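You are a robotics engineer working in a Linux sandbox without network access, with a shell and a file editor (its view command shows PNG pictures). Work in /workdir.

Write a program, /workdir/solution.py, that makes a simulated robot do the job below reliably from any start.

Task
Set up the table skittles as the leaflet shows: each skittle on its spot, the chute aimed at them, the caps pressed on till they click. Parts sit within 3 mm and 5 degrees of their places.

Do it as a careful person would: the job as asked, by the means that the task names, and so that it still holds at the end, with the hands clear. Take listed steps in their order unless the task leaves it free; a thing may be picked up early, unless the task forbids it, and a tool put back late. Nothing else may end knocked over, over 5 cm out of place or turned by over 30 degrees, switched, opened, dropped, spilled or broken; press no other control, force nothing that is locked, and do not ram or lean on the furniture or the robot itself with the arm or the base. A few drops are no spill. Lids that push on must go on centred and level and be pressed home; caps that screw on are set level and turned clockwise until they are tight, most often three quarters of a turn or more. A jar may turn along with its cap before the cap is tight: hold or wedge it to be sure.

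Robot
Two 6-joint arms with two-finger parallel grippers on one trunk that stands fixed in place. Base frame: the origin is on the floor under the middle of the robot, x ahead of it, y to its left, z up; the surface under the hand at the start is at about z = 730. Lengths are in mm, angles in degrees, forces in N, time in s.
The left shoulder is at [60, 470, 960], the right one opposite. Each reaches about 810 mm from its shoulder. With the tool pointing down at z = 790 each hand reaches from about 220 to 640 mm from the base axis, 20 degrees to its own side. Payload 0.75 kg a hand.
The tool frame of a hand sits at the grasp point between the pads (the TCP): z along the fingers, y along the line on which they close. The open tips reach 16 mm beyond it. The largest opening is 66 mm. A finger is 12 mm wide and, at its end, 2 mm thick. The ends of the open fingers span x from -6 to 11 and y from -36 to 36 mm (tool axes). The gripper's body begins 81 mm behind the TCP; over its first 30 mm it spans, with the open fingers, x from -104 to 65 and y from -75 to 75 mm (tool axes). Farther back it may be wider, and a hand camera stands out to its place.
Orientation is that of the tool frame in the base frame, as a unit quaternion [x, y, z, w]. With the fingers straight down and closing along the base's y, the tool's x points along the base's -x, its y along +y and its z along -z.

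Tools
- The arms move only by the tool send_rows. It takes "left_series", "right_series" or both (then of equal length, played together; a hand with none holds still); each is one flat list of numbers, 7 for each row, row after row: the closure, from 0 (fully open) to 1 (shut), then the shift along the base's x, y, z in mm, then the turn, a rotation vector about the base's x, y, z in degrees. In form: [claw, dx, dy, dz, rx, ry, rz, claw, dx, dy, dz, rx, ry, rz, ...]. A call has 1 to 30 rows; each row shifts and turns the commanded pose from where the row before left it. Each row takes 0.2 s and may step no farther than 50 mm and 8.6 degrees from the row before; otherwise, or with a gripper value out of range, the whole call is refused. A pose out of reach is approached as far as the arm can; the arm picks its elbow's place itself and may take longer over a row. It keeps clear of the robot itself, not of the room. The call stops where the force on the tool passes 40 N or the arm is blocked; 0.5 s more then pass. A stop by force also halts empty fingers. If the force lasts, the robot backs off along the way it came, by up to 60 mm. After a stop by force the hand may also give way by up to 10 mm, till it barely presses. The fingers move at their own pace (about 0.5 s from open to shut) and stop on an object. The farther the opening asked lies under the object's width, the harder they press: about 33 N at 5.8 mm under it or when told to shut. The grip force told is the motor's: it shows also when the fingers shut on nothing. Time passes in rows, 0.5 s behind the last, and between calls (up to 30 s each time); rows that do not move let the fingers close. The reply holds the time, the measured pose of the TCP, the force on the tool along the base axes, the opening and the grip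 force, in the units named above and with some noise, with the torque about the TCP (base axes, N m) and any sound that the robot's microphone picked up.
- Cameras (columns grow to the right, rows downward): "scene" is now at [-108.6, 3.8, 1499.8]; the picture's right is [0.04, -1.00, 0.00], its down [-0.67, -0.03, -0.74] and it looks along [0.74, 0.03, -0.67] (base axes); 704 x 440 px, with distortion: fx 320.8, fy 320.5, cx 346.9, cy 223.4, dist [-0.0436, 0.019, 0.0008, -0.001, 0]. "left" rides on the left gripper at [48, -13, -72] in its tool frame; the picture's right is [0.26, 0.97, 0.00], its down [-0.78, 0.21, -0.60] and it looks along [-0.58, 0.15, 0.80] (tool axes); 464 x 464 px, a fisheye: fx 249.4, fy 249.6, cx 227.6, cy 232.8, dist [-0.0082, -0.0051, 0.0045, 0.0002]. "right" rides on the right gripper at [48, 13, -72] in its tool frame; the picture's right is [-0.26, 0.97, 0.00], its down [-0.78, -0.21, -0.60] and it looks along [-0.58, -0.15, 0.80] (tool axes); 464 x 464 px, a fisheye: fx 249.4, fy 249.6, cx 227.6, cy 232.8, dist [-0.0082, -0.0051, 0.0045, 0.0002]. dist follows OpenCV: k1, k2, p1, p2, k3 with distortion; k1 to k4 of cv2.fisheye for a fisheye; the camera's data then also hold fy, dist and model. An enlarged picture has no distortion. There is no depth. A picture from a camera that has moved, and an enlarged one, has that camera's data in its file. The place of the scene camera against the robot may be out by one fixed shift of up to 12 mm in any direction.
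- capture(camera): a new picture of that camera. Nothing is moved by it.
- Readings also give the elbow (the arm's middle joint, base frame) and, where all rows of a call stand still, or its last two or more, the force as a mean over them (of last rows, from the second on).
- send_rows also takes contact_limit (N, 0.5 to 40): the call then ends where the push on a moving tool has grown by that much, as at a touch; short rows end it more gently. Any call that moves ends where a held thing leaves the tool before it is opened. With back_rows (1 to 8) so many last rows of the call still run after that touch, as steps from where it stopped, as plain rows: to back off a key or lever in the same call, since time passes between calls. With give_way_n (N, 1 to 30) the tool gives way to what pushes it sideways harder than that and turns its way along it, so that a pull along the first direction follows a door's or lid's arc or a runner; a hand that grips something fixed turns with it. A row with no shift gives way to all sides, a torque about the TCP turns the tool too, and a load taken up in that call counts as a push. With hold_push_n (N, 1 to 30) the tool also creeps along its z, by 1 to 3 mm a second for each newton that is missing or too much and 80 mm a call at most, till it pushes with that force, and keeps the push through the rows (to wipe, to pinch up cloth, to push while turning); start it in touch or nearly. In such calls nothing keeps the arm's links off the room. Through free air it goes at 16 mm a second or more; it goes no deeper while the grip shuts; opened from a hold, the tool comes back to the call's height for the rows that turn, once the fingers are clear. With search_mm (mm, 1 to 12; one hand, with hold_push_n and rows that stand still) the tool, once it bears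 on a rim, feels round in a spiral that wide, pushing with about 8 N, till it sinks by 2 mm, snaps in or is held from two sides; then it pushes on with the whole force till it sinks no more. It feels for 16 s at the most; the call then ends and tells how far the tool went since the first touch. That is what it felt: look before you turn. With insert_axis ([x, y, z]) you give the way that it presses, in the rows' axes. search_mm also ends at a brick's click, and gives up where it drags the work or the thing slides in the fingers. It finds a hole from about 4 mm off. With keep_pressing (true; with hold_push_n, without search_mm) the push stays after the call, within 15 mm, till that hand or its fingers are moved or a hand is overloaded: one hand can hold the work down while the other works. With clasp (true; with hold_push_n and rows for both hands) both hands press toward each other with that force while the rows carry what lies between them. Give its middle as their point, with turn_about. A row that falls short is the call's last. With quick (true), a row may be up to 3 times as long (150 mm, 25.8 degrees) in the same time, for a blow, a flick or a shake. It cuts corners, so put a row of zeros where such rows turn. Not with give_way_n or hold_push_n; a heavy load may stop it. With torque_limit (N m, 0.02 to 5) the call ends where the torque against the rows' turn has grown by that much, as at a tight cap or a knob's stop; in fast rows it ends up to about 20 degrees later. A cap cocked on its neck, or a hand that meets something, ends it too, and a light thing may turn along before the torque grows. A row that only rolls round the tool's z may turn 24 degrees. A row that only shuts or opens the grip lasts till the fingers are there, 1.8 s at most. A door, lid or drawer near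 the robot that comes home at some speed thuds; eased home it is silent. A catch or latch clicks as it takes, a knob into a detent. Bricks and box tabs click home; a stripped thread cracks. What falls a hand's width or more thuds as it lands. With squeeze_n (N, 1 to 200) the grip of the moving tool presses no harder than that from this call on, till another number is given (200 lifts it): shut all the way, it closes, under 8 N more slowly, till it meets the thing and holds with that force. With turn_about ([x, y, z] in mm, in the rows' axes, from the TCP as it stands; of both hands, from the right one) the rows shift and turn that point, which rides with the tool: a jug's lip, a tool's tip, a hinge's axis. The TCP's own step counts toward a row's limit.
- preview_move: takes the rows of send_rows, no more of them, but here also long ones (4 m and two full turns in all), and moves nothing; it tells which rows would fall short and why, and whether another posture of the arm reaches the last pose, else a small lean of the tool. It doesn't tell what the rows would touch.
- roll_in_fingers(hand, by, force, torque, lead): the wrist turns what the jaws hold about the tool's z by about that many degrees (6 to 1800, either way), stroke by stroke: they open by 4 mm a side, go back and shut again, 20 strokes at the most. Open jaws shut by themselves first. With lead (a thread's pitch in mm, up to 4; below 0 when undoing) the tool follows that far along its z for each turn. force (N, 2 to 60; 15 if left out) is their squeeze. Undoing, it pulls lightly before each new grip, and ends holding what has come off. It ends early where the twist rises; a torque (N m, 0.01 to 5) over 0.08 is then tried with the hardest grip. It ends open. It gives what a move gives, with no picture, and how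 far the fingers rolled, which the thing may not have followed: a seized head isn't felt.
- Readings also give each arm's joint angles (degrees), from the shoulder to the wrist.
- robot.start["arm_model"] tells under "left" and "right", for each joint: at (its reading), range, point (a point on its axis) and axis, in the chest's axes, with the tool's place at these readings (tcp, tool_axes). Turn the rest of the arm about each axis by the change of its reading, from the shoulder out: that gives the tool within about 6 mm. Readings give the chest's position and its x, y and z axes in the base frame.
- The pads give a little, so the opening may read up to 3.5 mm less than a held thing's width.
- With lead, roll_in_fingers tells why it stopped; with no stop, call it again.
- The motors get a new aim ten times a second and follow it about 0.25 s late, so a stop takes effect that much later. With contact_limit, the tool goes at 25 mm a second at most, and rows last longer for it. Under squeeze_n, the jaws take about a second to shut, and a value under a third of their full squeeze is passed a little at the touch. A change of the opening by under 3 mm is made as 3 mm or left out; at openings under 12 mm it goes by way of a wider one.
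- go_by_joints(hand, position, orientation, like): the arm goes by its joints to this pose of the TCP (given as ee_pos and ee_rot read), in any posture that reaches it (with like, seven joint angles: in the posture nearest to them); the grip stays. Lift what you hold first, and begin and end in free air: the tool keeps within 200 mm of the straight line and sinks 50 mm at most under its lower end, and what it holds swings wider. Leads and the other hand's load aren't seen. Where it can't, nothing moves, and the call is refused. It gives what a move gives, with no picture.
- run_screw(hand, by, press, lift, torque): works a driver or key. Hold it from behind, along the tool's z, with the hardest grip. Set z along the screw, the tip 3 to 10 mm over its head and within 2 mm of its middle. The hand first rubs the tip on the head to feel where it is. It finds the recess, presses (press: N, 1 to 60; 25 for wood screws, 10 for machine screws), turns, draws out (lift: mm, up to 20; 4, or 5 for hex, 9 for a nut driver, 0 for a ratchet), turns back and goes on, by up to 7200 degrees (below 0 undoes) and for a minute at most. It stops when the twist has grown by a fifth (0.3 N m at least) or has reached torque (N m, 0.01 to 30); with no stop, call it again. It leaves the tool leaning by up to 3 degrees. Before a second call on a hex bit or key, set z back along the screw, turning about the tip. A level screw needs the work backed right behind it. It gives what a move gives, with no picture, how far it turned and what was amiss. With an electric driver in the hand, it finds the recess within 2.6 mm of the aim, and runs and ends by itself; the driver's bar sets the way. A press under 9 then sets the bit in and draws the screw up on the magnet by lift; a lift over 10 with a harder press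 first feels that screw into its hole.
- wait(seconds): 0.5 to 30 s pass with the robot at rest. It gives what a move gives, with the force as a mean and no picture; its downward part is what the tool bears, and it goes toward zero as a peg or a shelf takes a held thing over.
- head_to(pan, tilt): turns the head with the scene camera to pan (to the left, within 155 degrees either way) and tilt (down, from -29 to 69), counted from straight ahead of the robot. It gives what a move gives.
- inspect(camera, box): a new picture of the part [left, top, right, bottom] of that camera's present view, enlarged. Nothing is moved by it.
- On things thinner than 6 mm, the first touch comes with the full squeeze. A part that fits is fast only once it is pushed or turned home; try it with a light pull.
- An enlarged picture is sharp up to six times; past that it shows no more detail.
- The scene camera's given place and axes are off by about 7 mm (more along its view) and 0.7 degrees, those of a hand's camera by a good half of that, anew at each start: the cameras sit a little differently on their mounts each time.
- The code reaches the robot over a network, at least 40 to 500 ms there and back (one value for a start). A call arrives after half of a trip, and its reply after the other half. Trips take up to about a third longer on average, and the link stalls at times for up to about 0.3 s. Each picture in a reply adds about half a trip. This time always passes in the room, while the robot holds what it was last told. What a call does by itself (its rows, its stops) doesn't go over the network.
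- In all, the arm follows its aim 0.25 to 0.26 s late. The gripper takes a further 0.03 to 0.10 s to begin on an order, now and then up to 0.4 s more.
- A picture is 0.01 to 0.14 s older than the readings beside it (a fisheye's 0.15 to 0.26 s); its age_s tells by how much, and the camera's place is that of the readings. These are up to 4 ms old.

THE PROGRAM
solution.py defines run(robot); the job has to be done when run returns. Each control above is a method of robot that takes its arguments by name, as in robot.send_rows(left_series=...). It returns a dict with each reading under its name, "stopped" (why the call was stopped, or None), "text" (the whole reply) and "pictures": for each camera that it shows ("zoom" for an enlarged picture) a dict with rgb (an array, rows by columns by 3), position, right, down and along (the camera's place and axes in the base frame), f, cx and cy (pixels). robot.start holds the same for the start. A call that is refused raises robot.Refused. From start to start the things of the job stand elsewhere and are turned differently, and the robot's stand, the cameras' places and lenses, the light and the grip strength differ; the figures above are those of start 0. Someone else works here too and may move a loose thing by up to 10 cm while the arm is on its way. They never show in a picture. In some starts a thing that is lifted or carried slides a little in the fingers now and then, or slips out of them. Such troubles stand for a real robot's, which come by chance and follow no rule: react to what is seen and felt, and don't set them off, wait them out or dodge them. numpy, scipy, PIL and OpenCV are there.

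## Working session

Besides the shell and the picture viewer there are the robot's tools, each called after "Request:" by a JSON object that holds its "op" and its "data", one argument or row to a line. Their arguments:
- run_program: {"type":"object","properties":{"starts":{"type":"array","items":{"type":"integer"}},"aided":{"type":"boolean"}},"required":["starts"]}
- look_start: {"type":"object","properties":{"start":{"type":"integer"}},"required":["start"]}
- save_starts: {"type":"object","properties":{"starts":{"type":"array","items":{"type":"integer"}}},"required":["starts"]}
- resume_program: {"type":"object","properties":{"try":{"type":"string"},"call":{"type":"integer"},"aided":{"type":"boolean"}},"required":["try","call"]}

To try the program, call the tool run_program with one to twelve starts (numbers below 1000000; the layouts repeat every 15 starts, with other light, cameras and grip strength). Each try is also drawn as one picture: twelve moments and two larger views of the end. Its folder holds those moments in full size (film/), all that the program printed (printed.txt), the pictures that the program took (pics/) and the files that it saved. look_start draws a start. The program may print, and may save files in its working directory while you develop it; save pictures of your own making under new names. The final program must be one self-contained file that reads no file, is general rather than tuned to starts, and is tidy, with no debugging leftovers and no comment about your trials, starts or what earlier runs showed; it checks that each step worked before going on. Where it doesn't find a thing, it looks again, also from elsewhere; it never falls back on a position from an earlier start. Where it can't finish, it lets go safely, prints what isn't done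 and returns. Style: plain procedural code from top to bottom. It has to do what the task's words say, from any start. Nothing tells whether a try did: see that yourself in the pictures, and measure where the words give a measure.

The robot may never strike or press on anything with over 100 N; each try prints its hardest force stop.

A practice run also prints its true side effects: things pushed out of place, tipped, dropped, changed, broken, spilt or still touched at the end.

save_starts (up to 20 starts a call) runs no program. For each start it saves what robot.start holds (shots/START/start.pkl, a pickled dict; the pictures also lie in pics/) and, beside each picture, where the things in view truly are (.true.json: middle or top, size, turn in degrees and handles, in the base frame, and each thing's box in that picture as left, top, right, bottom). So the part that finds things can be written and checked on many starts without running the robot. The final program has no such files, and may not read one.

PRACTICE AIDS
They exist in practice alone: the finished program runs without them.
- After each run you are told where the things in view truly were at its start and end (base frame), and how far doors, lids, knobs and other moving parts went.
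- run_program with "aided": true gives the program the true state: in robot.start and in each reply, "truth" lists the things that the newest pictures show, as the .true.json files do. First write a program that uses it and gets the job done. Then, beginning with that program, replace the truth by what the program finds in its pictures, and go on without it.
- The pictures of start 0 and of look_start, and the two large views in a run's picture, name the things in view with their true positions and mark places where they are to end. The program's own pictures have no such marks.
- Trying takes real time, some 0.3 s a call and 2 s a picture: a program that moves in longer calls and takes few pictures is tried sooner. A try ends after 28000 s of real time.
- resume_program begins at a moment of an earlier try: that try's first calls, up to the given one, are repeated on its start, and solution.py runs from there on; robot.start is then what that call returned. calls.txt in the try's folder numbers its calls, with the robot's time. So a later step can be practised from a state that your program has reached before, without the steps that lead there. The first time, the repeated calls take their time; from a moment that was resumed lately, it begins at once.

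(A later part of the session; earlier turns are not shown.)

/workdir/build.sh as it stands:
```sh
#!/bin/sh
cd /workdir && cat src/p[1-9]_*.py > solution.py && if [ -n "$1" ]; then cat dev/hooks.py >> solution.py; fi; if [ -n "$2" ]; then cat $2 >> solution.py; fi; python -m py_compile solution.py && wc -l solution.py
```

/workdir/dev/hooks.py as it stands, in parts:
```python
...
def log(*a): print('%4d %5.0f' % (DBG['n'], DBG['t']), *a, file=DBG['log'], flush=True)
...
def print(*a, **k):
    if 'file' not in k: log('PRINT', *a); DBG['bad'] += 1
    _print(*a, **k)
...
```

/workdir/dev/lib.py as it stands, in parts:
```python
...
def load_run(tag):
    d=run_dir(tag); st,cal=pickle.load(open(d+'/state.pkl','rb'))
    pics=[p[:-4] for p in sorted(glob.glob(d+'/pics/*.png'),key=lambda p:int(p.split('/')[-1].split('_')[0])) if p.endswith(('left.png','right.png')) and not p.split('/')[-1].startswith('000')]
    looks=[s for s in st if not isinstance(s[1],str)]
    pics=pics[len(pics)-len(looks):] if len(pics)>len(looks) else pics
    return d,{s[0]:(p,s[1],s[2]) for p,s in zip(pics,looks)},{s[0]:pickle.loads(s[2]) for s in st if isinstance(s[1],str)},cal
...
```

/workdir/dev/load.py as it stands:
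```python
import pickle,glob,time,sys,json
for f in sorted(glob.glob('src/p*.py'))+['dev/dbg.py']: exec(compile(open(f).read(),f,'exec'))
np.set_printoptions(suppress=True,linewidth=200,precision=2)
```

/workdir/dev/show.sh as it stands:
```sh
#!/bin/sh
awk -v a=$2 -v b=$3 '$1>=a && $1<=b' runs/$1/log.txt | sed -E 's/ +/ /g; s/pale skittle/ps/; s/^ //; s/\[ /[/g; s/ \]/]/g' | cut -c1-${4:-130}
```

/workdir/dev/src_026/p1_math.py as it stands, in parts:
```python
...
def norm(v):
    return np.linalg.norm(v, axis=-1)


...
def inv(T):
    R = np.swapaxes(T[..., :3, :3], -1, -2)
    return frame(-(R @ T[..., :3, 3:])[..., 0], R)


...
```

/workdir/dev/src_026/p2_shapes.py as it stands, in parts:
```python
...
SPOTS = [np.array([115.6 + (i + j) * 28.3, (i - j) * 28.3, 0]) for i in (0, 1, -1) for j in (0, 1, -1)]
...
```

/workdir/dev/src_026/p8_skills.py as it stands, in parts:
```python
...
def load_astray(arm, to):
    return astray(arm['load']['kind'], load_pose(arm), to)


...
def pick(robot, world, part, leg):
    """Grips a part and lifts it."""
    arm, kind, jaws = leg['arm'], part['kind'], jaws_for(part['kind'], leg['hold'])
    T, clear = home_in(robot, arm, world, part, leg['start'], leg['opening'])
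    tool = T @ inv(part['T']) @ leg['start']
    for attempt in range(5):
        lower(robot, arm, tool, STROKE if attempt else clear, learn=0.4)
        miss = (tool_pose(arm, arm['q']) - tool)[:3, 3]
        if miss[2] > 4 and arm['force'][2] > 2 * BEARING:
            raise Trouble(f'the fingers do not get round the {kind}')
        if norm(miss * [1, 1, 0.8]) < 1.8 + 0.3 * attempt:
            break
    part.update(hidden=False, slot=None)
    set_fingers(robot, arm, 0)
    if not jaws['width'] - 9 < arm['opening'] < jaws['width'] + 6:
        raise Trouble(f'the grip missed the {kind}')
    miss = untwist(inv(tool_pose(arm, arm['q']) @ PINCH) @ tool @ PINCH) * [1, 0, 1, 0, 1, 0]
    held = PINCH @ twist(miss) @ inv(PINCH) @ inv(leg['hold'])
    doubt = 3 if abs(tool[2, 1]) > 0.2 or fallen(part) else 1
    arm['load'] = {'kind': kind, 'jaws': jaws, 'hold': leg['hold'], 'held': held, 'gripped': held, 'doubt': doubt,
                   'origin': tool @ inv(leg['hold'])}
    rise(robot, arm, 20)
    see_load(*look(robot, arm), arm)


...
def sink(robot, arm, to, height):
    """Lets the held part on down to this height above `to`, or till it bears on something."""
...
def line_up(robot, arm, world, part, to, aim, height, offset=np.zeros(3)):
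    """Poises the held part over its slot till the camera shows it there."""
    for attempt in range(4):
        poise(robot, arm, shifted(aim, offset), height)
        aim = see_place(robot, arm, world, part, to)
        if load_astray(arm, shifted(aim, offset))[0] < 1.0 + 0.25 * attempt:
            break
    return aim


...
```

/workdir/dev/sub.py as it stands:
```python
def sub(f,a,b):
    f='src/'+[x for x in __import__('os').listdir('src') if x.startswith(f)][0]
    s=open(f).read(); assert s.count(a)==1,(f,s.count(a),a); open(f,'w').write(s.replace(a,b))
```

```bash
cd /workdir && dev/show.sh 026_start129 583 712 120; echo ------; dev/show.sh 026_start133 325 352 120
```

```text
583 1266 lower 20 miss [0.4 0.4 0.4] rot 0.2 F [0.9 -0.1 8.2]
584 1266 fit ps share 0.84 sight 0.78 n 50 [-0.2 0.1 -0.1] [0.9 -0.9 0.]
584 1266 fit ps share 0.76 sight 0.98 n 31 [-0.1 -0.2 0.3] [1.4 0.8 -0.2]
584 1266 in hand [3.5 0.8 -4.7] [1.9 0.8 0.2] open 12.9
584 1266 fit board share 0.94 sight 0.18 n 91 [0.5 -0.2 0.5] [-0. 0. -0.1]
584 1266 seen [1.3 0.5 3.2]
585 1269 lower 20 miss [-0.2 1.6 -0.] rot 0.3 F [1.9 0.4 9.6]
586 1271 lower 20 miss [-1. -0.2 -0.4] rot 0.2 F [-0.7 0. 7.9]
587 1274 lower 20 miss [0.6 -0.3 -0.5] rot 0.3 F [1.4 0.6 7.7]
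588 1274 fit ps share 0.77 sight 0.78 n 46 [-0.4 0.2 -0.1] [1.4 -1.6 0.1]
588 1274 fit ps share 0.62 sight 0.98 n 29 [0.2 0.4 0.5] [0.6 0.4 -0.]
588 1274 in hand [3. 0.5 -4.7] [1.8 1.6 0.2] open 12.5
588 1274 fit board share 0.92 sight 0.18 n 90 [0.4 -0.5 0.4] [-0. 0. 0.]
588 1274 seen [1.1 0.3 2.6]
589 1275 lower 3 miss [-0. -0. 2.5] rot 0.3 F [-4.9 -1.7 6.6]
589 1275 sink [0.3 2.5]
589 1275 release [0.3 2.5] F [-4.9 -1.7 6.6]
590 1276 fingers 34 33.7 F [-3.4 -2.1 0.3]
592 1278 fit board share 0.88 sight 0.24 n 115 [-0.5 -0. 0.7] [0. 0.1 0.1]
592 1278 fit ps share 0.56 sight 1.00 n 38 [1. 0.4 -0.] [0. 0. -0.]
592 1278 PLACED ps [-0.4 1. -0.] yaw -0.0
597 1290 SURVEY [520.5 -50.1] -87.8 missing [] fallen [] filled 11
597 1290 PICK ps right [551. -195.8 784.] hold [5.9 0. 69.6] tilt 17 tip 0 q [24. 39. 81. 11. 45. 152.] -> [554.2 -192.8
599 1301 lower 15 miss [-0.6 -0.2 -2.2] rot 0.4 F [0.8 0.8 1.5]
600 1301 fit ps share 0.98 sight 1.00 n 46 [-0.6 -1.1 0.2] [0.1 0. 0.]
601 1303 lower 20 miss [-0.7 1.4 -1.5] rot 0.5 F [0.6 -1.2 1.]
602 1303 fit ps share 0.96 sight 1.00 n 45 [-0.2 0.1 0.2] [0.1 0. 0.]
603 1306 lower 24 miss [0.6 -1.2 -0.1] rot 0.4 F [2.2 0.7 1.6]
604 1307 fingers 0 13.2 F [-1.9 -1.4 3.3]
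606 1308 fit ps share 0.84 sight 0.77 n 30 [0. 0.3 0.1] [0.7 -0.3 0.]
606 1308 fit ps share 0.65 sight 0.77 n 21 [0.3 0.1 0.4] [0.4 1.8 -0.]
606 1308 in hand [0.7 -0.1 -0.4] [0.3 0.8 0.] open 13.2
606 1308 PUT q [24. 40. 79. 10. 46. 154.]
606 1308 route (10, 40, array([41.5, 51.7, 74. , 88.1, 88.1]))
607 1313 lower 40 miss [-0.2 0.3 -1.7] rot 0.3 F [1.9 1.1 0.7]
608 1313 fit ps share 0.84 sight 0.77 n 30 [0. 0.3 0.] [0.8 -0.4 0.]
608 1313 fit ps share 0.68 sight 0.74 n 23 [0.6 -0.2 0.4] [0.5 -0. -0.1]
608 1313 in hand [0.6 -0.1 -0.4] [0.2 1. 0.] open 13.2
608 1313 fit board share 0.95 sight 0.24 n 125 [-0.3 -0.3 0.1] [-0.2 -0.1 0.1]
608 1313 seen [-0.5 0.6 27.7]
609 1316 lower 20 miss [-0.6 -0. 0.7] rot 0.2 F [1.6 1.4 1.3]
610 1318 lower 20 miss [0.2 0.8 -0.5] rot 0.2 F [1.1 -0.3 2.]
611 1318 fit ps share 0.86 sight 0.76 n 30 [0.1 0.3 0.1] [1. -0.6 0.]
611 1318 in hand [0.6 -0. -0.4] [0.2 1.2 0.] open 13.2
611 1318 fit board share 0.95 sight 0.20 n 104 [0.2 -0.4 0.1] [-0.1 0. 0.]
611 1318 seen [0.2 0.9 2.8]
612 1319 lower 3 miss [-1. 0.7 0.2] rot 0.3 F [-3.4 -1.1 2.1]
612 1319 sink [1.4 0.2]
613 1321 lower 20 miss [-0.1 0.5 0.6] rot 0.2 F [1. 0. 1.1]
614 1321 fit ps share 0.89 sight 0.76 n 31 [0.1 0.3 0.1] [1. -0.5 0.]
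614 1321 in hand [0.7 0. -0.5] [0.3 1.1 0.1] open 13.2
614 1321 fit board share 0.94 sight 0.21 n 105 [-0.2 -0.4 0.5] [-0. 0. 0.1]
614 1321 seen [-0.1 0.3 3.4]
615 1323 lower 3 miss [-0. 1.2 -0.5] rot 0.4 F [0.1 0.1 6.7]
615 1323 sink [1.6 -0.4]
616 1325 lower 20 miss [-0.5 0.8 -0.1] rot 0.3 F [0.6 0.6 1.5]
617 1328 lower 20 miss [-0.5 -1.1 -0.3] rot 0.1 F [0.7 1.3 1.9]
618 1330 lower 20 miss [0.2 0.4 0.6] rot 0.4 F [1.6 0.7 2.]
619 1330 fit ps share 0.88 sight 0.76 n 31 [0.2 0.3 0.1] [1. -0.7 0.]
619 1330 in hand [0.6 0. -0.5] [0.2 1.3 0.] open 13.2
619 1330 fit board share 0.90 sight 0.20 n 99 [0.2 -0.5 0.5] [0. 0.1 -0.1]
619 1330 seen [0.1 0.7 3.7]
620 1331 lower 3 miss [-1.3 0.1 -0.3] rot 0.2 F [-3.5 -1.4 1.3]
620 1331 sink [1.6 -0.3]
620 1331 release [1.6 -0.3] F [-3.5 -1.4 1.3]
621 1333 fingers 34 34.3 F [-2.2 -1.3 1.1]
623 1334 fit board share 0.93 sight 0.28 n 142 [-0.4 -0.2 -0.1] [-0.2 -0.1 0.2]
623 1334 fit ps share 0.93 sight 1.00 n 45 [-1.7 -0.2 0.] [0. -0. 0.]
623 1334 PLACED ps [0.1 -1.7 0.] yaw 0.0
628 1346 SURVEY [520.5 -50.1] -87.8 missing [] fallen [] filled 12
628 1346 PICK red skittle left [635.9 234.3 766.] hold [5.9 0. 69.6] tilt 17 tip 0 q [-21. 59. 44. -10. 63. -155.] -> [2
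630 1359 lower 20 miss [-1.1 1.4 -3.9] rot 0.6 F [0.7 -0.5 2.]
631 1359 fit red skittle share 1.00 sight 1.00 n 44 [-2. -0.2 0.1] [-0. -0. -0.]
632 1361 lower 20 miss [0. 0.3 -1.3] rot 0.4 F [0.5 0.1 1.9]
633 1361 fit red skittle share 1.00 sight 1.00 n 46 [0.1 0. 0.3] [-0. -0. -0.]
634 1363 lower 24 miss [-0. -0.4 -0.1] rot 0.3 F [1.3 0.3 1.2]
635 1365 fingers 0 13.2 F [-2.4 1. 4.2]
637 1366 fit red skittle share 0.95 sight 0.76 n 33 [0.4 -0.2 0.3] [-0.1 -0.1 0.]
637 1366 in hand [0.3 -0.1 -0.6] [0. -0.1 -0.] open 13.2
637 1366 SET
637 1366 route (52, 15, array([22.3, 22.5, 22.7, 22.8, 40.]))
640 1384 lower 15 miss [1.5 -0.9 1.] rot 0.8 F [-1.2 0.1 1.4]
641 1384 fit red skittle share 0.99 sight 0.77 n 36 [-0.1 -0. -0.] [-0.3 0.5 0.]
641 1384 in hand [-0.3 0.1 -0.5] [0.3 0.3 0.1] open 13.2
642 1386 lower 20 miss [0.8 1.2 -1.] rot 0.4 F [-1. 1.4 1.8]
643 1387 lower 7 miss [0. 0.3 1.] rot 0.3 F [-0.2 1.1 1.]
643 1387 sink [0.6 1.]
643 1387 release [0.6 1.] F [-0.2 1.1 1.]
644 1389 fingers 34 34.0 F [0.3 -0.5 1.1]
648 1401 PICK red skittle right [265. 0.6 766.] hold [4.8 0. 70.4] tilt 8 tip 0 q [62. 42. 76. 9. 65. 60.] -> [524.9 -16
650 1410 lower 20 miss [-0.3 0.2 -2.4] rot 0.1 F [1.4 1.4 1.4]
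651 1410 fit red skittle share 0.95 sight 1.00 n 68 [2.3 -0.8 0.3] [0.1 0.2 -0.]
652 1412 lower 20 miss [0.1 -0.6 -0.6] rot 0.2 F [-0.3 1.7 1.9]
653 1412 fit red skittle share 0.95 sight 1.00 n 69 [-0.2 -0.1 0.3] [0. 0.1 0.]
654 1415 lower 24 miss [0.1 -0.5 0.4] rot 0.2 F [1. 1.3 0.3]
655 1416 fingers 0 13.2 F [0. 1.1 4.9]
657 1418 fit red skittle share 0.93 sight 0.84 n 61 [-0.4 0.2 0.1] [0.6 0.1 -0.]
657 1418 in hand [0.2 -0.1 -0.] [-0.6 0. -0.1] open 13.2
657 1418 PUT q [32. 42. 74. -2. 57. -146.]
657 1418 route (47, 59, array([22.5, 23.2, 23.5, 70.9, 106.7]))
660 1433 lower 59 miss [-2.1 -0.1 -0.2] rot 0.4 F [1.3 0.9 2.]
661 1433 fit red skittle share 0.92 sight 0.83 n 59 [0.6 -0.1 0.2] [-0.6 -0. -0.]
661 1433 in hand [0.5 -0.1 -0.] [-0.6 -0.1 -0.1] open 13.2
661 1433 fit board share 0.96 sight 0.29 n 150 [-0.1 -0.1 0.6] [-0.1 0.2 0.1]
661 1433 seen [-2.2 -0.1 29.]
662 1435 lower 20 miss [0.8 -0.1 -1.6] rot 0.2 F [1. 0.5 1.6]
663 1437 lower 20 miss [1.1 -0.1 0.4] rot 0.2 F [0.6 -0.3 1.5]
664 1439 lower 20 miss [-0.5 -0.6 -0.9] rot 0.2 F [-0.5 0. 1.]
665 1442 lower 20 miss [-0.3 -0.4 0.6] rot 0.3 F [1.7 0. 0.8]
666 1442 fit red skittle share 0.93 sight 0.83 n 59 [1. -0.1 0.1] [-0.6 -0.9 -0.]
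666 1442 in hand [0.4 -0.1 0.] [-0.6 0.8 -0.1] open 13.2
666 1442 fit board share 0.94 sight 0.23 n 117 [-0.1 -0.3 0.3] [-0.1 0. 0.1]
666 1442 seen [0.7 -0.2 3.9]
667 1443 lower 3 miss [-1.3 -0. -0.4] rot 0.4 F [-2.9 -1.1 0.8]
667 1443 sink [1.5 -0.5]
668 1446 lower 20 miss [0.7 -0. 1.2] rot 0.2 F [0.8 1. 0.2]
669 1448 lower 20 miss [0.5 -0.1 -0.1] rot 0.3 F [1.2 0.8 1.]
670 1448 fit red skittle share 0.89 sight 0.83 n 57 [0.9 -0.2 0.1] [-0.5 -0.5 -0.]
670 1448 in hand [0.5 -0.1 -0.] [-0.5 0.5 -0.] open 13.2
670 1448 fit board share 0.94 sight 0.24 n 119 [0.1 -0.4 0.4] [-0.1 -0. 0.]
670 1448 seen [-0.1 -0.2 2.9]
671 1449 lower 3 miss [1.3 -0.1 -0.7] rot 0.4 F [-0.2 -0.3 5.1]
671 1449 sink [1.6 -0.7]
672 1452 lower 20 miss [-0.1 -0.2 -0.3] rot 0.3 F [1.6 0.2 1.6]
673 1452 fit red skittle share 0.94 sight 0.81 n 57 [1. 0. 0.1] [-0.5 -1.2 -0.]
673 1452 in hand [0.3 -0.2 0.] [-0.5 1.1 -0.1] open 12.9
673 1452 fit board share 0.96 sight 0.24 n 122 [-0.6 -0.3 0.4] [-0.1 0. 0.2]
673 1452 seen [0.6 -0.1 2.7]
674 1453 lower 3 miss [-1.1 -1.1 -1.1] rot 0.3 F [-3.5 -1.2 1.4]
674 1453 sink [1.7 -1.1]
675 1456 lower 20 miss [-0.5 0.9 -0.4] rot 0.0 F [0.9 0.6 0.8]
676 1458 lower 20 miss [-0.3 0.4 0.1] rot 0.1 F [0.3 0.9 1.1]
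677 1458 fit red skittle share 0.77 sight 0.82 n 48 [0.9 0. 0.1] [-0.2 -0.2 -0.]
677 1458 fit red skittle share 0.88 sight 0.74 n 52 [0.7 0.1 0.7] [-1.6 -0.3 -0.1]
677 1458 in hand [0.7 -0.1 0.1] [-0.3 0.2 -0.] open 12.9
677 1458 fit board share 0.96 sight 0.24 n 122 [-0.1 -0.3 0.6] [-0.1 0. 0.2]
677 1458 seen [-1.3 0.7 2.9]
678 1461 lower 20 miss [0.2 0.1 0.4] rot 0.2 F [1.4 0.9 1.6]
679 1461 fit red skittle share 0.95 sight 0.78 n 56 [0.8 -0. 0.1] [-0.5 -1.2 -0.]
679 1461 in hand [0.1 -0.2 -0.] [-0.6 1.1 -0.1] open 12.9
679 1461 fit board share 0.96 sight 0.22 n 115 [-0.1 -0.2 0.9] [-0.1 0. 0.2]
679 1461 seen [1. -0. 3.3]
680 1462 lower 3 miss [-1.1 -0.4 -1.2] rot 0.7 F [-1.6 -1.5 0.7]
680 1462 sink [1.9 -1.3]
680 1462 release [1.9 -1.3] F [-1.6 -1.5 0.7]
681 1463 fingers 34 34.0 F [0.7 0.2 0.9]
683 1465 fit board share 0.93 sight 0.29 n 148 [0.5 0.1 0.1] [-0.1 0.2 -0.1]
683 1465 fit red skittle share 0.93 sight 1.00 n 69 [-1.1 -1.1 0.] [-0. -0. 0.]
683 1465 PLACED red skittle [1. -1.1 0.] yaw 0.0
688 1476 SURVEY [520.5 -50.1] -87.8 missing [] fallen [] filled 13
688 1476 PICK ps right [303.5 207.4 766.] hold [7.8 0. 67.2] tilt 37 tip 0 q [65. 63. 43. 25. 41. 143.] -> [495.5 -138.4
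691 1491 lower 20 miss [-1.5 -1.1 -5.6] rot 0.5 F [0.7 2. 1.2]
692 1491 fit ps share 0.68 sight 1.00 n 31 [3.6 -2.9 -0.1] [-0. 0. 0.]
693 1494 lower 20 miss [-1.8 -2.7 -7.] rot 1.1 F [-3.1 -6.7 1.1]
694 1494 fit ps share 0.53 sight 1.00 n 25 [-1.4 0.3 -0.] [-0. 0.1 -0.]
694 1494 PRINT the ps is not where it was seen
700 1508 SURVEY [520.5 -50.1] -87.8 missing [] fallen [] filled 13
700 1508 PICK ps right [303.4 206.3 766.3] hold [7.8 0. 67.2] tilt 37 tip 0 q [65. 63. 43. 25. 41. 143.] -> [495.5 -138.
703 1523 lower 20 miss [-1.5 -1.2 -6.6] rot 0.6 F [-0.2 1.9 1.7]
704 1523 fit ps share 0.62 sight 1.00 n 28 [3.3 -2. -0.] [-0. 0.1 -0.]
704 1523 PRINT the ps is not where it was seen
709 1537 SURVEY [520.5 -50.1] -87.8 missing [] fallen [] filled 13
709 1537 PICK ps right [303.8 206.5 766.2] hold [8. 0. 66.6] tilt 41 tip 0 q [64. 61. 50. 32. 35. 136.] -> [495.5 -138.4
712 1552 lower 20 miss [-2. -1.8 -5.9] rot 0.7 F [1.1 0.4 1.2]
------
329 745 SURVEY [506.4 -80.2] -90.8 missing [] fallen [] filled 6
329 745 PICK chute left [695.6 314.4 761.6] hold [-32.9 0. 46.6] tilt 28 tip 22 q [-23. 64. 44. 23. 52. 86.] -> [507.8 3
331 756 lower 29 miss [-1.7 1.2 -4.9] rot 0.5 F [2.6 -0.2 0.9]
332 756 fit chute share 0.98 sight 0.91 n 175 [-0.6 -0.6 1.1] [0.1 -0. 0.]
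332 756 fit chute share 0.09 sight 0.82 n 15 [-1.5 -2.4 0.] [-0. 0. -1.4]
332 756 fit chute share 0.11 sight 0.86 n 20 [-0.2 -0.1 -0.] [0. -0. 0.7]
332 756 fit chute share 0.12 sight 0.84 n 20 [-1.6 1. 0.] [0. -0. -2.1]
332 756 fit chute share 0.18 sight 0.90 n 32 [3.3 1.3 0.] [-0. -0. -2.3]
332 756 fit chute share 0.30 sight 0.91 n 54 [4.6 -2. -0.1] [0. 0. -1.]
332 756 fit chute share 0.37 sight 0.90 n 64 [2.4 0.7 -0.3] [-0. 0. -2.]
332 756 fit chute share 0.43 sight 0.90 n 76 [-0.5 -0.6 -0.2] [0. 0.1 -1.4]
332 756 fit chute share 0.98 sight 0.91 n 174 [2.7 5.5 1.] [0.1 -0. 0.]
332 756 fit chute share 0.98 sight 0.91 n 175 [-3.9 -6.8 1.1] [0.1 -0. 0.]
332 756 fit chute share 0.51 sight 0.87 n 87 [-4.6 -4.2 -1.3] [0. 0.1 -0.3]
332 756 fit chute share 0.27 sight 0.89 n 48 [-5.8 -3. -0.1] [0. -0. 0.4]
332 756 fit chute share 0.22 sight 0.81 n 35 [-6.4 0. 0.] [-0. 0. 1.3]
332 756 fit chute share 0.22 sight 0.76 n 34 [-0.8 -1.9 -0.] [-0. -0. -0.7]
332 756 fit chute share 0.19 sight 0.67 n 28 [0.9 0.8 -0.1] [0. -0. -0.8]
332 756 fit chute share 0.24 sight 0.62 n 32 [-1.7 -3.9 -0.] [0. 0. -0.4]
332 756 fit chute share 0.19 sight 0.51 n 22 [0.9 -0.5 -0.] [-0. -0. -1.2]
333 759 lower 20 miss [-1. 0.1 -2.1] rot 0.6 F [-0.6 0.1 1.4]
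334 759 fit chute share 0.97 sight 0.95 n 180 [-0.1 -0.1 0.6] [0.1 -0. 0.1]
334 759 fit chute share 0.07 sight 0.87 n 14 [-0.8 -2.4 -0.] [-0. 0. -0.5]
334 759 fit chute share 0.08 sight 0.89 n 15 [-0.9 2. -0.1] [-0. -0. -0.5]
334 759 fit chute share 0.10 sight 0.89 n 17 [-0.4 -0.5 -0.] [-0. -0. 0.1]
334 759 fit chute share 0.17 sight 0.91 n 30 [1. 4.2 -0.] [0. 0. -1.3]
334 759 fit chute share 0.30 sight 0.93 n 54 [2.6 4.2 0.3] [0. -0. 0.6]
334 759 fit chute share 0.37 sight 0.92 n 66 [0.2 2.1 -0.9] [-0.1 -0.1 0.4]
334 759 fit chute share 0.44 sight 0.94 n 80 [0.3 0.7 0.1] [0. 0. 0.1]
334 759 fit chute share 0.97 sight 0.95 n 180 [3.2 6. 0.6] [0.1 -0. 0.1]
334 759 fit chute share 0.97 sight 0.94 n 178 [-3.4 -6.3 0.6] [0.1 -0. 0.1]
334 759 fit chute share 0.46 sight 0.93 n 84 [-5. -5.3 -1.5] [0. 0.2 -0.4]
334 759 fit chute share 0.28 sight 0.85 n 48 [-1.3 -3.7 0.3] [0.1 0.2 -0.7]
334 759 fit chute share 0.29 sight 0.76 n 43 [-1.5 -2.1 -0.2] [-0.1 -0.2 -0.]
334 759 fit chute share 0.21 sight 0.67 n 28 [0.1 -0.2 0.1] [0. 0.1 0.1]
334 759 fit chute share 0.23 sight 0.61 n 31 [0.3 -0.4 -0.] [0.1 0. -0.5]
334 759 fit chute share 0.20 sight 0.53 n 23 [0.7 0. -0.] [-0. -0.1 -1.]
334 759 fit chute share 0.21 sight 0.41 n 19 [2.3 1.8 -0.] [0. -0. -1.3]
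335 762 lower 49 miss [-1.5 -0.5 -1.8] rot 0.4 F [-2.1 1.4 0.6]
336 764 lower 20 miss [-1.7 -0.2 -2.3] rot 0.5 F [-4.1 1.7 1.4]
337 766 lower 20 miss [-0.3 -0.5 0.3] rot 0.2 F [-1.7 0.4 0.6]
338 768 fingers 0 37.4 F [-5.6 2.4 4.4]
340 770 fit chute share 0.99 sight 0.97 n 145 [-1.8 1.5 4.3] [1.4 2.1 1.6]
340 770 in hand [1.9 0.4 -3.7] [2.8 0.5 -0.6] open 37.4
340 770 PUT q [-39. 65. 36. -12. 73. -120.]
340 770 route (55, 15, array([30.4, 65.7, 91. , 119.7, 133.3]))
343 785 lower 15 miss [-0. 2.8 -10.] rot 2.4 F [-2.2 2.2 -1.6]
344 785 fit chute share 0.97 sight 0.97 n 143 [0. -0.1 0.2] [-0.1 -0.2 -0.2]
344 785 in hand [2. 0.3 -3.9] [2.9 0.6 -0.3] open 37.4
344 785 fit board share 0.98 sight 0.14 n 77 [-0.4 -0.2 0.7] [0. 0. -0.4]
344 785 seen [-1.9 3.8 48.9]
344 785 PRINT the chute has slid in the fingers
346 787 fit chute share 0.99 sight 0.97 n 145 [-0. -0. 0.] [0.2 0. -0.2]
346 787 in hand [2. 0.3 -3.9] [2.7 0.3 -0.4] open 37.4
346 787 SET
346 787 route (45, 69, array([51.2, 67.9, 70.4, 97.3, 105.7]))
349 802 lower 69 miss [1.7 -3. 13.8] rot 1.7 F [0. 0.4 1.1]
350 802 fit chute share 1.00 sight 0.97 n 146 [0. 0.1 -0.] [0.1 -0.3 -0.2]
350 802 in hand [1.9 0.4 -3.8] [2.5 0.3 -0.5] open 37.4
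351 804 lower 20 miss [1.3 -1. 3.2] rot 0.4 F [0.7 -1.5 0.3]
352 806 lower 7 miss [0.6 -0.3 1.7] rot 0.3 F [0.2 -1.2 2.2]
```

```bash
cd /workdir && export OMP_NUM_THREADS=1 OPENBLAS_NUM_THREADS=1 && dev/show.sh 026_start129 565 583 120; python dev/see.py 026_start129 1.2 574 578 584 592 692 704
```

```text
565 1232 lower 20 miss [-0.7 0.6 -0.5] rot 0.0 F [1.2 0.3 0.5]
566 1234 lower 20 miss [-0.2 -0.6 1.] rot 0.3 F [1.2 -0.1 1.7]
567 1236 lower 20 miss [-0.8 -0.5 -1.4] rot 0.2 F [-0.7 0.4 0.8]
568 1239 lower 20 miss [0.7 0. -0.6] rot 0.2 F [0.1 -0.5 0.5]
569 1239 fit ps share 0.83 sight 0.80 n 50 [0.2 1.1 0.1] [0.5 0.2 0.1]
569 1239 fit ps share 0.92 sight 0.82 n 57 [-0. -0.1 -0.8] [1.3 1.6 0.1]
569 1239 in hand [0.7 -0.4 0.6] [0.5 0.2 0.] open 13.2
569 1239 fit board share 0.84 sight 0.21 n 94 [0.4 -0. 0.5] [-0.1 0. -0.]
569 1239 seen [0.5 -0.5 2.2]
570 1240 lower 3 miss [-0.5 -0.8 -0.1] rot 0.4 F [-1.6 -1. 0.8]
570 1240 sink [1.4 -0.1]
571 1243 lower 20 miss [0.2 -0.1 0.8] rot 0.3 F [0.5 0.3 1.5]
572 1243 fit ps share 0.82 sight 0.80 n 49 [0.4 1.3 0.] [1.1 -0.2 0.1]
572 1243 fit ps share 0.91 sight 0.83 n 58 [-0.1 -0.3 -0.7] [1. 1.8 0.1]
572 1243 in hand [4.1 1.1 -4.7] [2. -0.4 0.2] open 13.2
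572 1243 fit board share 0.91 sight 0.19 n 96 [0.3 -0.3 0.7] [-0. 0. -0.1]
572 1243 seen [1.9 1.9 9.5]
573 1246 lower 20 miss [0.8 -0.5 1.5] rot 0.4 F [1.4 1.5 6.]
574 1248 lower 20 miss [-0.8 1.1 1.6] rot 0.3 F [-0.2 0.3 5.2]
575 1250 lower 20 miss [0.1 0.7 1.1] rot 0.3 F [-1.3 -0.9 5.7]
576 1250 fit ps share 0.85 sight 0.80 n 52 [-0.2 0.1 -0.1] [0.3 0.4 0.]
576 1250 fit ps share 0.78 sight 0.97 n 29 [0.9 -0.2 0.2] [0.3 0.7 -0.3]
576 1250 in hand [4.1 1.1 -4.6] [2.5 -0.5 0.2] open 13.2
576 1250 fit board share 0.92 sight 0.19 n 96 [0.1 -0.4 0.2] [-0.1 0.1 0.]
576 1250 seen [-0.4 1. 4.4]
577 1252 lower 3 miss [1.5 1.6 4.5] rot 0.6 F [0.4 0.8 9.2]
577 1252 sink [2.9 4.5]
578 1254 lower 20 miss [1.3 0.4 1.4] rot 0.3 F [-0.8 -0.3 8.5]
579 1257 lower 20 miss [-1.1 -0.5 1.] rot 0.5 F [-2.2 -1.8 7.]
580 1259 lower 20 miss [0.6 1. 0.9] rot 0.4 F [0.6 0.7 7.4]
581 1261 lower 20 miss [-1.3 -0.9 0.7] rot 0.2 F [-3.1 -2. 5.4]
582 1264 lower 20 miss [1.1 0.6 0.5] rot 0.2 F [0.1 1.4 9.5]
583 1266 lower 20 miss [0.4 0.4 0.4] rot 0.2 F [0.9 -0.1 8.2]Traceback (most recent call last):
  File "/workdir/dev/see.py", line 14, in <module>
    p,T,items=looks[int(a)]; v=loadpic(p); last={}
              ~~~~~^^^^^^^^
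KeyError: 574
```

```bash
cd /workdir && export OMP_NUM_THREADS=1 OPENBLAS_NUM_THREADS=1 && cat dev/see.py; python dev/see.py 026_start129 1.15 569 572 576 592 692 704
```

```text
exec(open('dev/load.py').read())
def run_dir(tag): return sorted(glob.glob('runs/'+tag+'*'))[0] if not tag.startswith('runs') else tag
def load_run(tag):
    d=run_dir(tag); st,cal=pickle.load(open(d+'/state.pkl','rb'))
    pics=[p[:-4] for p in sorted(glob.glob(d+'/pics/*.png'),key=lambda p:int(p.split('/')[-1].split('_')[0])) if p.endswith(('left.png','right.png')) and not p.split('/')[-1].startswith('000')]
    looks=[s for s in st if not isinstance(s[1],str)]
    pics=pics[len(pics)-len(looks):] if len(pics)>len(looks) else pics
    return d,{s[0]:(p,s[1],s[2]) for p,s in zip(pics,looks)},{s[0]:pickle.loads(s[2]) for s in st if isinstance(s[1],str)},cal
def shape_of(n): return BOARD if n=='board' else KINDS[n]['shape']
if __name__=='__main__':
    d,looks,worlds,cal=load_run(sys.argv[1]); scale=float(sys.argv[2]); ims=[]; crop=None
    for a in sys.argv[3:]:
        if ',' in a: crop=[int(int(x)*scale) for x in a.split(',')]; continue
        p,T,items=looks[int(a)]; v=loadpic(p); last={}
        for it in items[1:]:
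            if it[0]!='other': last[it[0]]=(shape_of(it[0]),it[2])
        im=overlay(v,[(fingers_shape(items[0][1]),items[0][2]),*last.values()],scale)
        if crop: im=im[crop[1]:crop[3],crop[0]:crop[2]].copy()
        cv2.putText(im,a,(5,20),0,.7,(0,255,255),2); ims.append(im)
    cv2.imwrite('v/see.jpg',grid(ims,min(len(ims),max(1,int(1900//ims[0].shape[1])))),[1,88])
```

View /workdir/v/see.jpg

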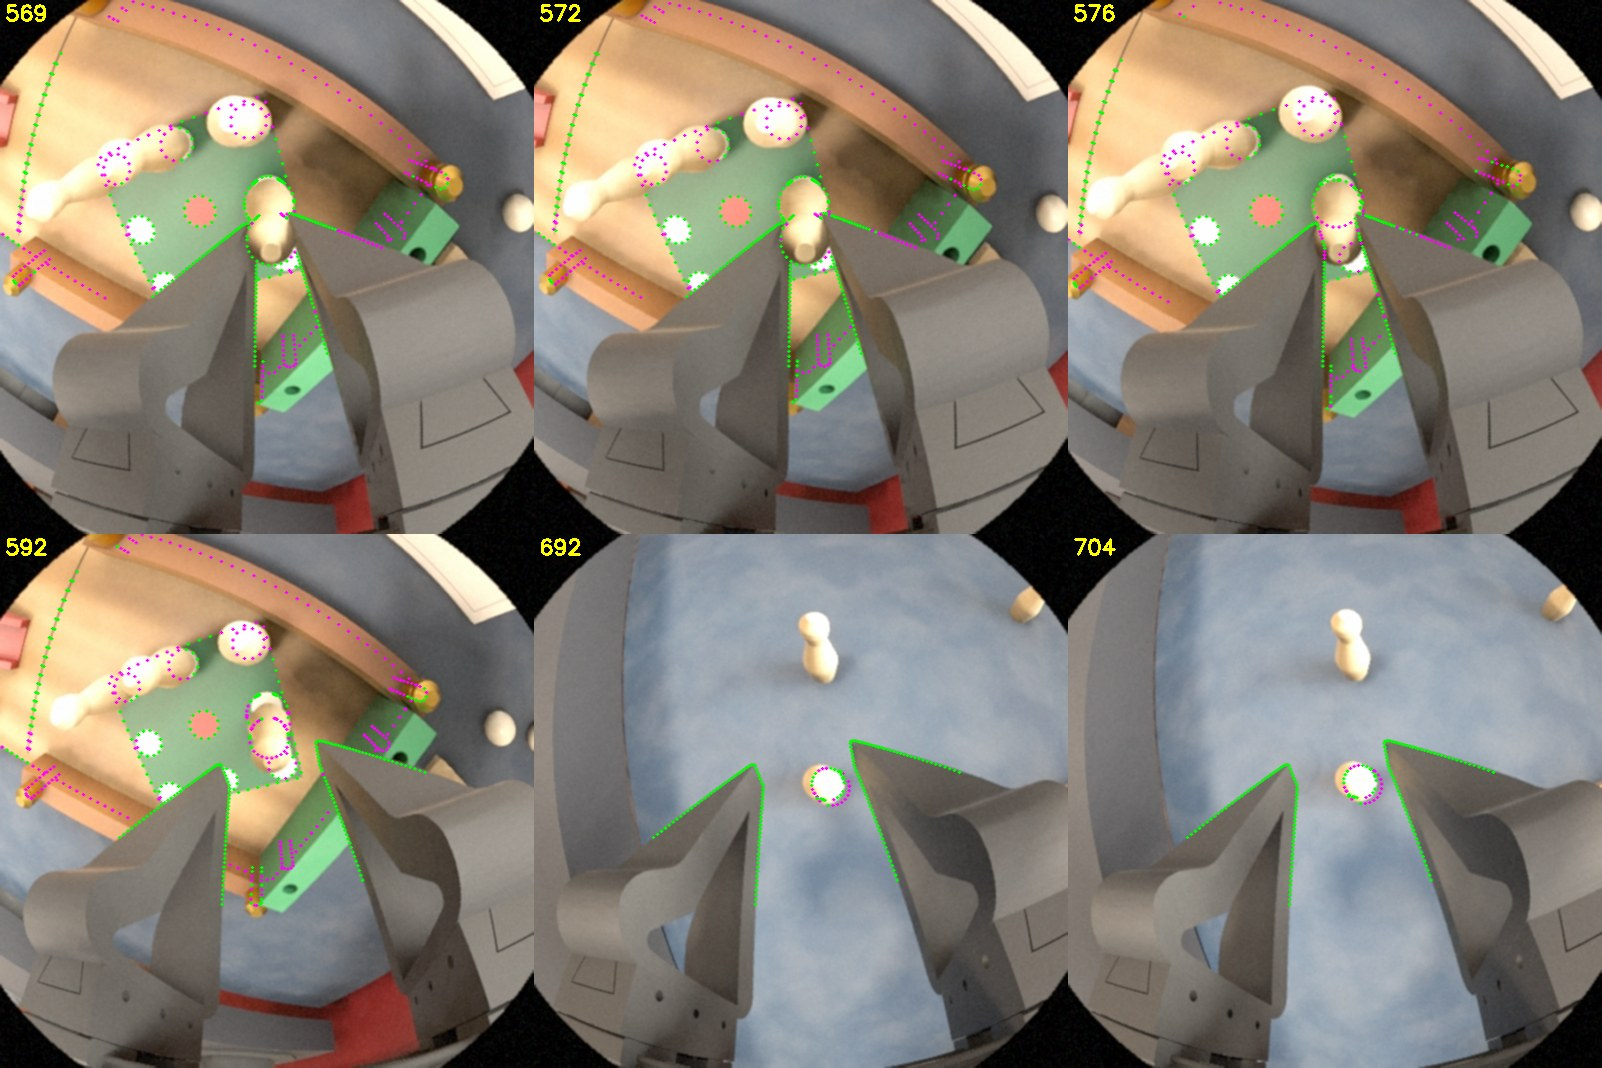

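```bash
cd /workdir && export OMP_NUM_THREADS=1 OPENBLAS_NUM_THREADS=1 && ls runs/026_start129 && cat > dev/t68.py <<'E'
# skittles: side error at the release (by the readings) against the post-release measurement
exec(open('dev/lib.py').read())
import re
rows=[]
for d in sorted(glob.glob('runs/%s_*'%sys.argv[1])):
    tag=d.split('/')[1]; _,looks,worlds,cal=load_run(tag); L=open(d+'/log.txt').read().split('\n'); kind=None; put_=False
    for i,l in enumerate(L):
        if 'PICK' in l: kind='skittle' in l; put_=False; sinks=0
        if 'PUT q' in l: put_=True
        if ' sink ' in l: sinks+=1
        if ' in hand ' in l: hand=np.array(re.findall(r'-?\d+\.\d*',l)[:6],float)
        if ' release ' in l and kind and put_:
            rel=np.array(re.findall(r'-?\d+\.\d*',l),float)
            n=next(int(m.split()[0]) for m in L[i:] if 'fit' in m and 'skittle' in m); items=looks[n][2]
            sh=float(next(m for m in L[i:] if 'fit' in m and 'skittle' in m).split('share')[1].split()[0])
            B=[x for x in items if x[0]=='board'][-1][2]; S=[x for x in items if 'skittle' in x[0]][-1][2]
            after=(inv(B)@S)[:3,3]; e=norm(np.array(SPOTS)[:,:2]-after[:2]).min()
            rows.append([int(tag[-3:]),n,sinks,rel[0],rel[1],e,sh,norm(hand[:3]),norm(hand[3:])]); put_=False
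R=np.array(rows); np.set_printoptions(precision=2,suppress=True)
for lo,hi in((0,.6),(.6,1),(1,1.35),(1.35,1.7),(1.7,9)):
    m=(R[:,3]>=lo)&(R[:,3]<hi); print(lo,hi,m.sum(),'after mean %.2f'%R[m,5].mean(),'over 1.6: %d'%(R[m,5]>1.6).sum())
print('sinks',np.bincount(R[:,2].astype(int))); print(R[R[:,5]>1.6])
E
python dev/t68.py 026
```

```text
calls.txt
film
film.png
log.txt
pics
printed.txt
solution.py
state.pkl
0 0.6 16 after mean 0.98 over 1.6: 3
0.6 1 41 after mean 1.05 over 1.6: 7
1 1.35 31 after mean 1.54 over 1.6: 12
1.35 1.7 5 after mean 1.19 over 1.6: 2
1.7 9 1 after mean 1.54 over 1.6: 0
sinks [ 0 64 25  4  1]
[[122.   465.     1.     1.1   -0.4    1.63   0.95   0.91   0.44]
 [124.   432.     2.     0.4    0.6    1.69   0.95   3.41   1.47]
 [124.   561.     2.     1.5   -0.8    1.96   0.77   1.03   0.1 ]
 [124.   629.     3.     0.9   -0.5    2.35   0.82   1.1    1.05]
 [124.   711.     1.     1.1   -1.1    1.72   0.95   0.47   0.63]
 [124.   883.     1.     1.1    0.4    3.04   0.9    1.69   2.6 ]
 [124.   957.     1.     1.2    0.2    4.12   0.91   1.62   3.35]
 [125.   574.     2.     1.1    0.4    3.12   0.86   1.48   1.9 ]
 [125.   659.     1.     0.3    1.2    1.87   0.76   0.71   0.61]
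 [125.   714.     2.     1.     1.1    3.47   0.86   0.83   1.1 ]
 [125.   748.     2.     1.1   -0.2    2.01   0.79   0.66   0.8 ]
 [125.   775.     1.     1.2    0.3    1.8    0.93   2.24   0.46]
 [127.   617.     2.     0.5   -0.     2.97   0.9    1.37   0.71]
 [127.   643.     2.     1.     0.2    1.67   0.95   0.9    0.6 ]
 [127.   734.     1.     0.9   -0.3    1.78   0.87   1.14   0.76]
 [127.   809.     2.     0.9    0.2    2.04   0.93   0.68   0.22]
 [128.   791.     2.     1.2    0.1    1.73   0.87   1.68   0.89]
 [129.   459.     1.     0.8    0.7    1.64   0.87   1.15   1.49]
 [129.   623.     3.     1.6   -0.3    1.69   0.93   0.78   1.32]
 [129.   872.     1.     0.7    1.4    3.16   0.79   2.72   2.41]
 [131.   450.     1.     0.7   -1.1    1.88   0.89   0.7    0.47]
 [131.   530.     1.     1.    -0.4    1.98   0.86   0.81   0.81]
 [131.   821.     1.     0.8   -0.2    1.63   0.89   0.92   0.87]
 [133.   733.     2.     1.2   -0.7    1.98   0.81   0.44   0.57]]
```

```bash
cd /workdir && python - <<'E'
exec(open('dev/sub.py').read())
sub('p8','''    for attempt in range(4):
        aim = line_up(robot, arm, world, part, to, aim, 3)
        sink(robot, arm, aim, 0)
        if load_astray(arm, aim)[0] < 1.3 + 0.2 * attempt:''','''    for attempt in range(5):
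        aim = line_up(robot, arm, world, part, to, aim, 3)
        sink(robot, arm, aim, 0)
        if load_astray(arm, aim)[0] < 1.05 + 0.15 * attempt:''')
E
./build.sh dev
```

```text
1931 solution.py
```

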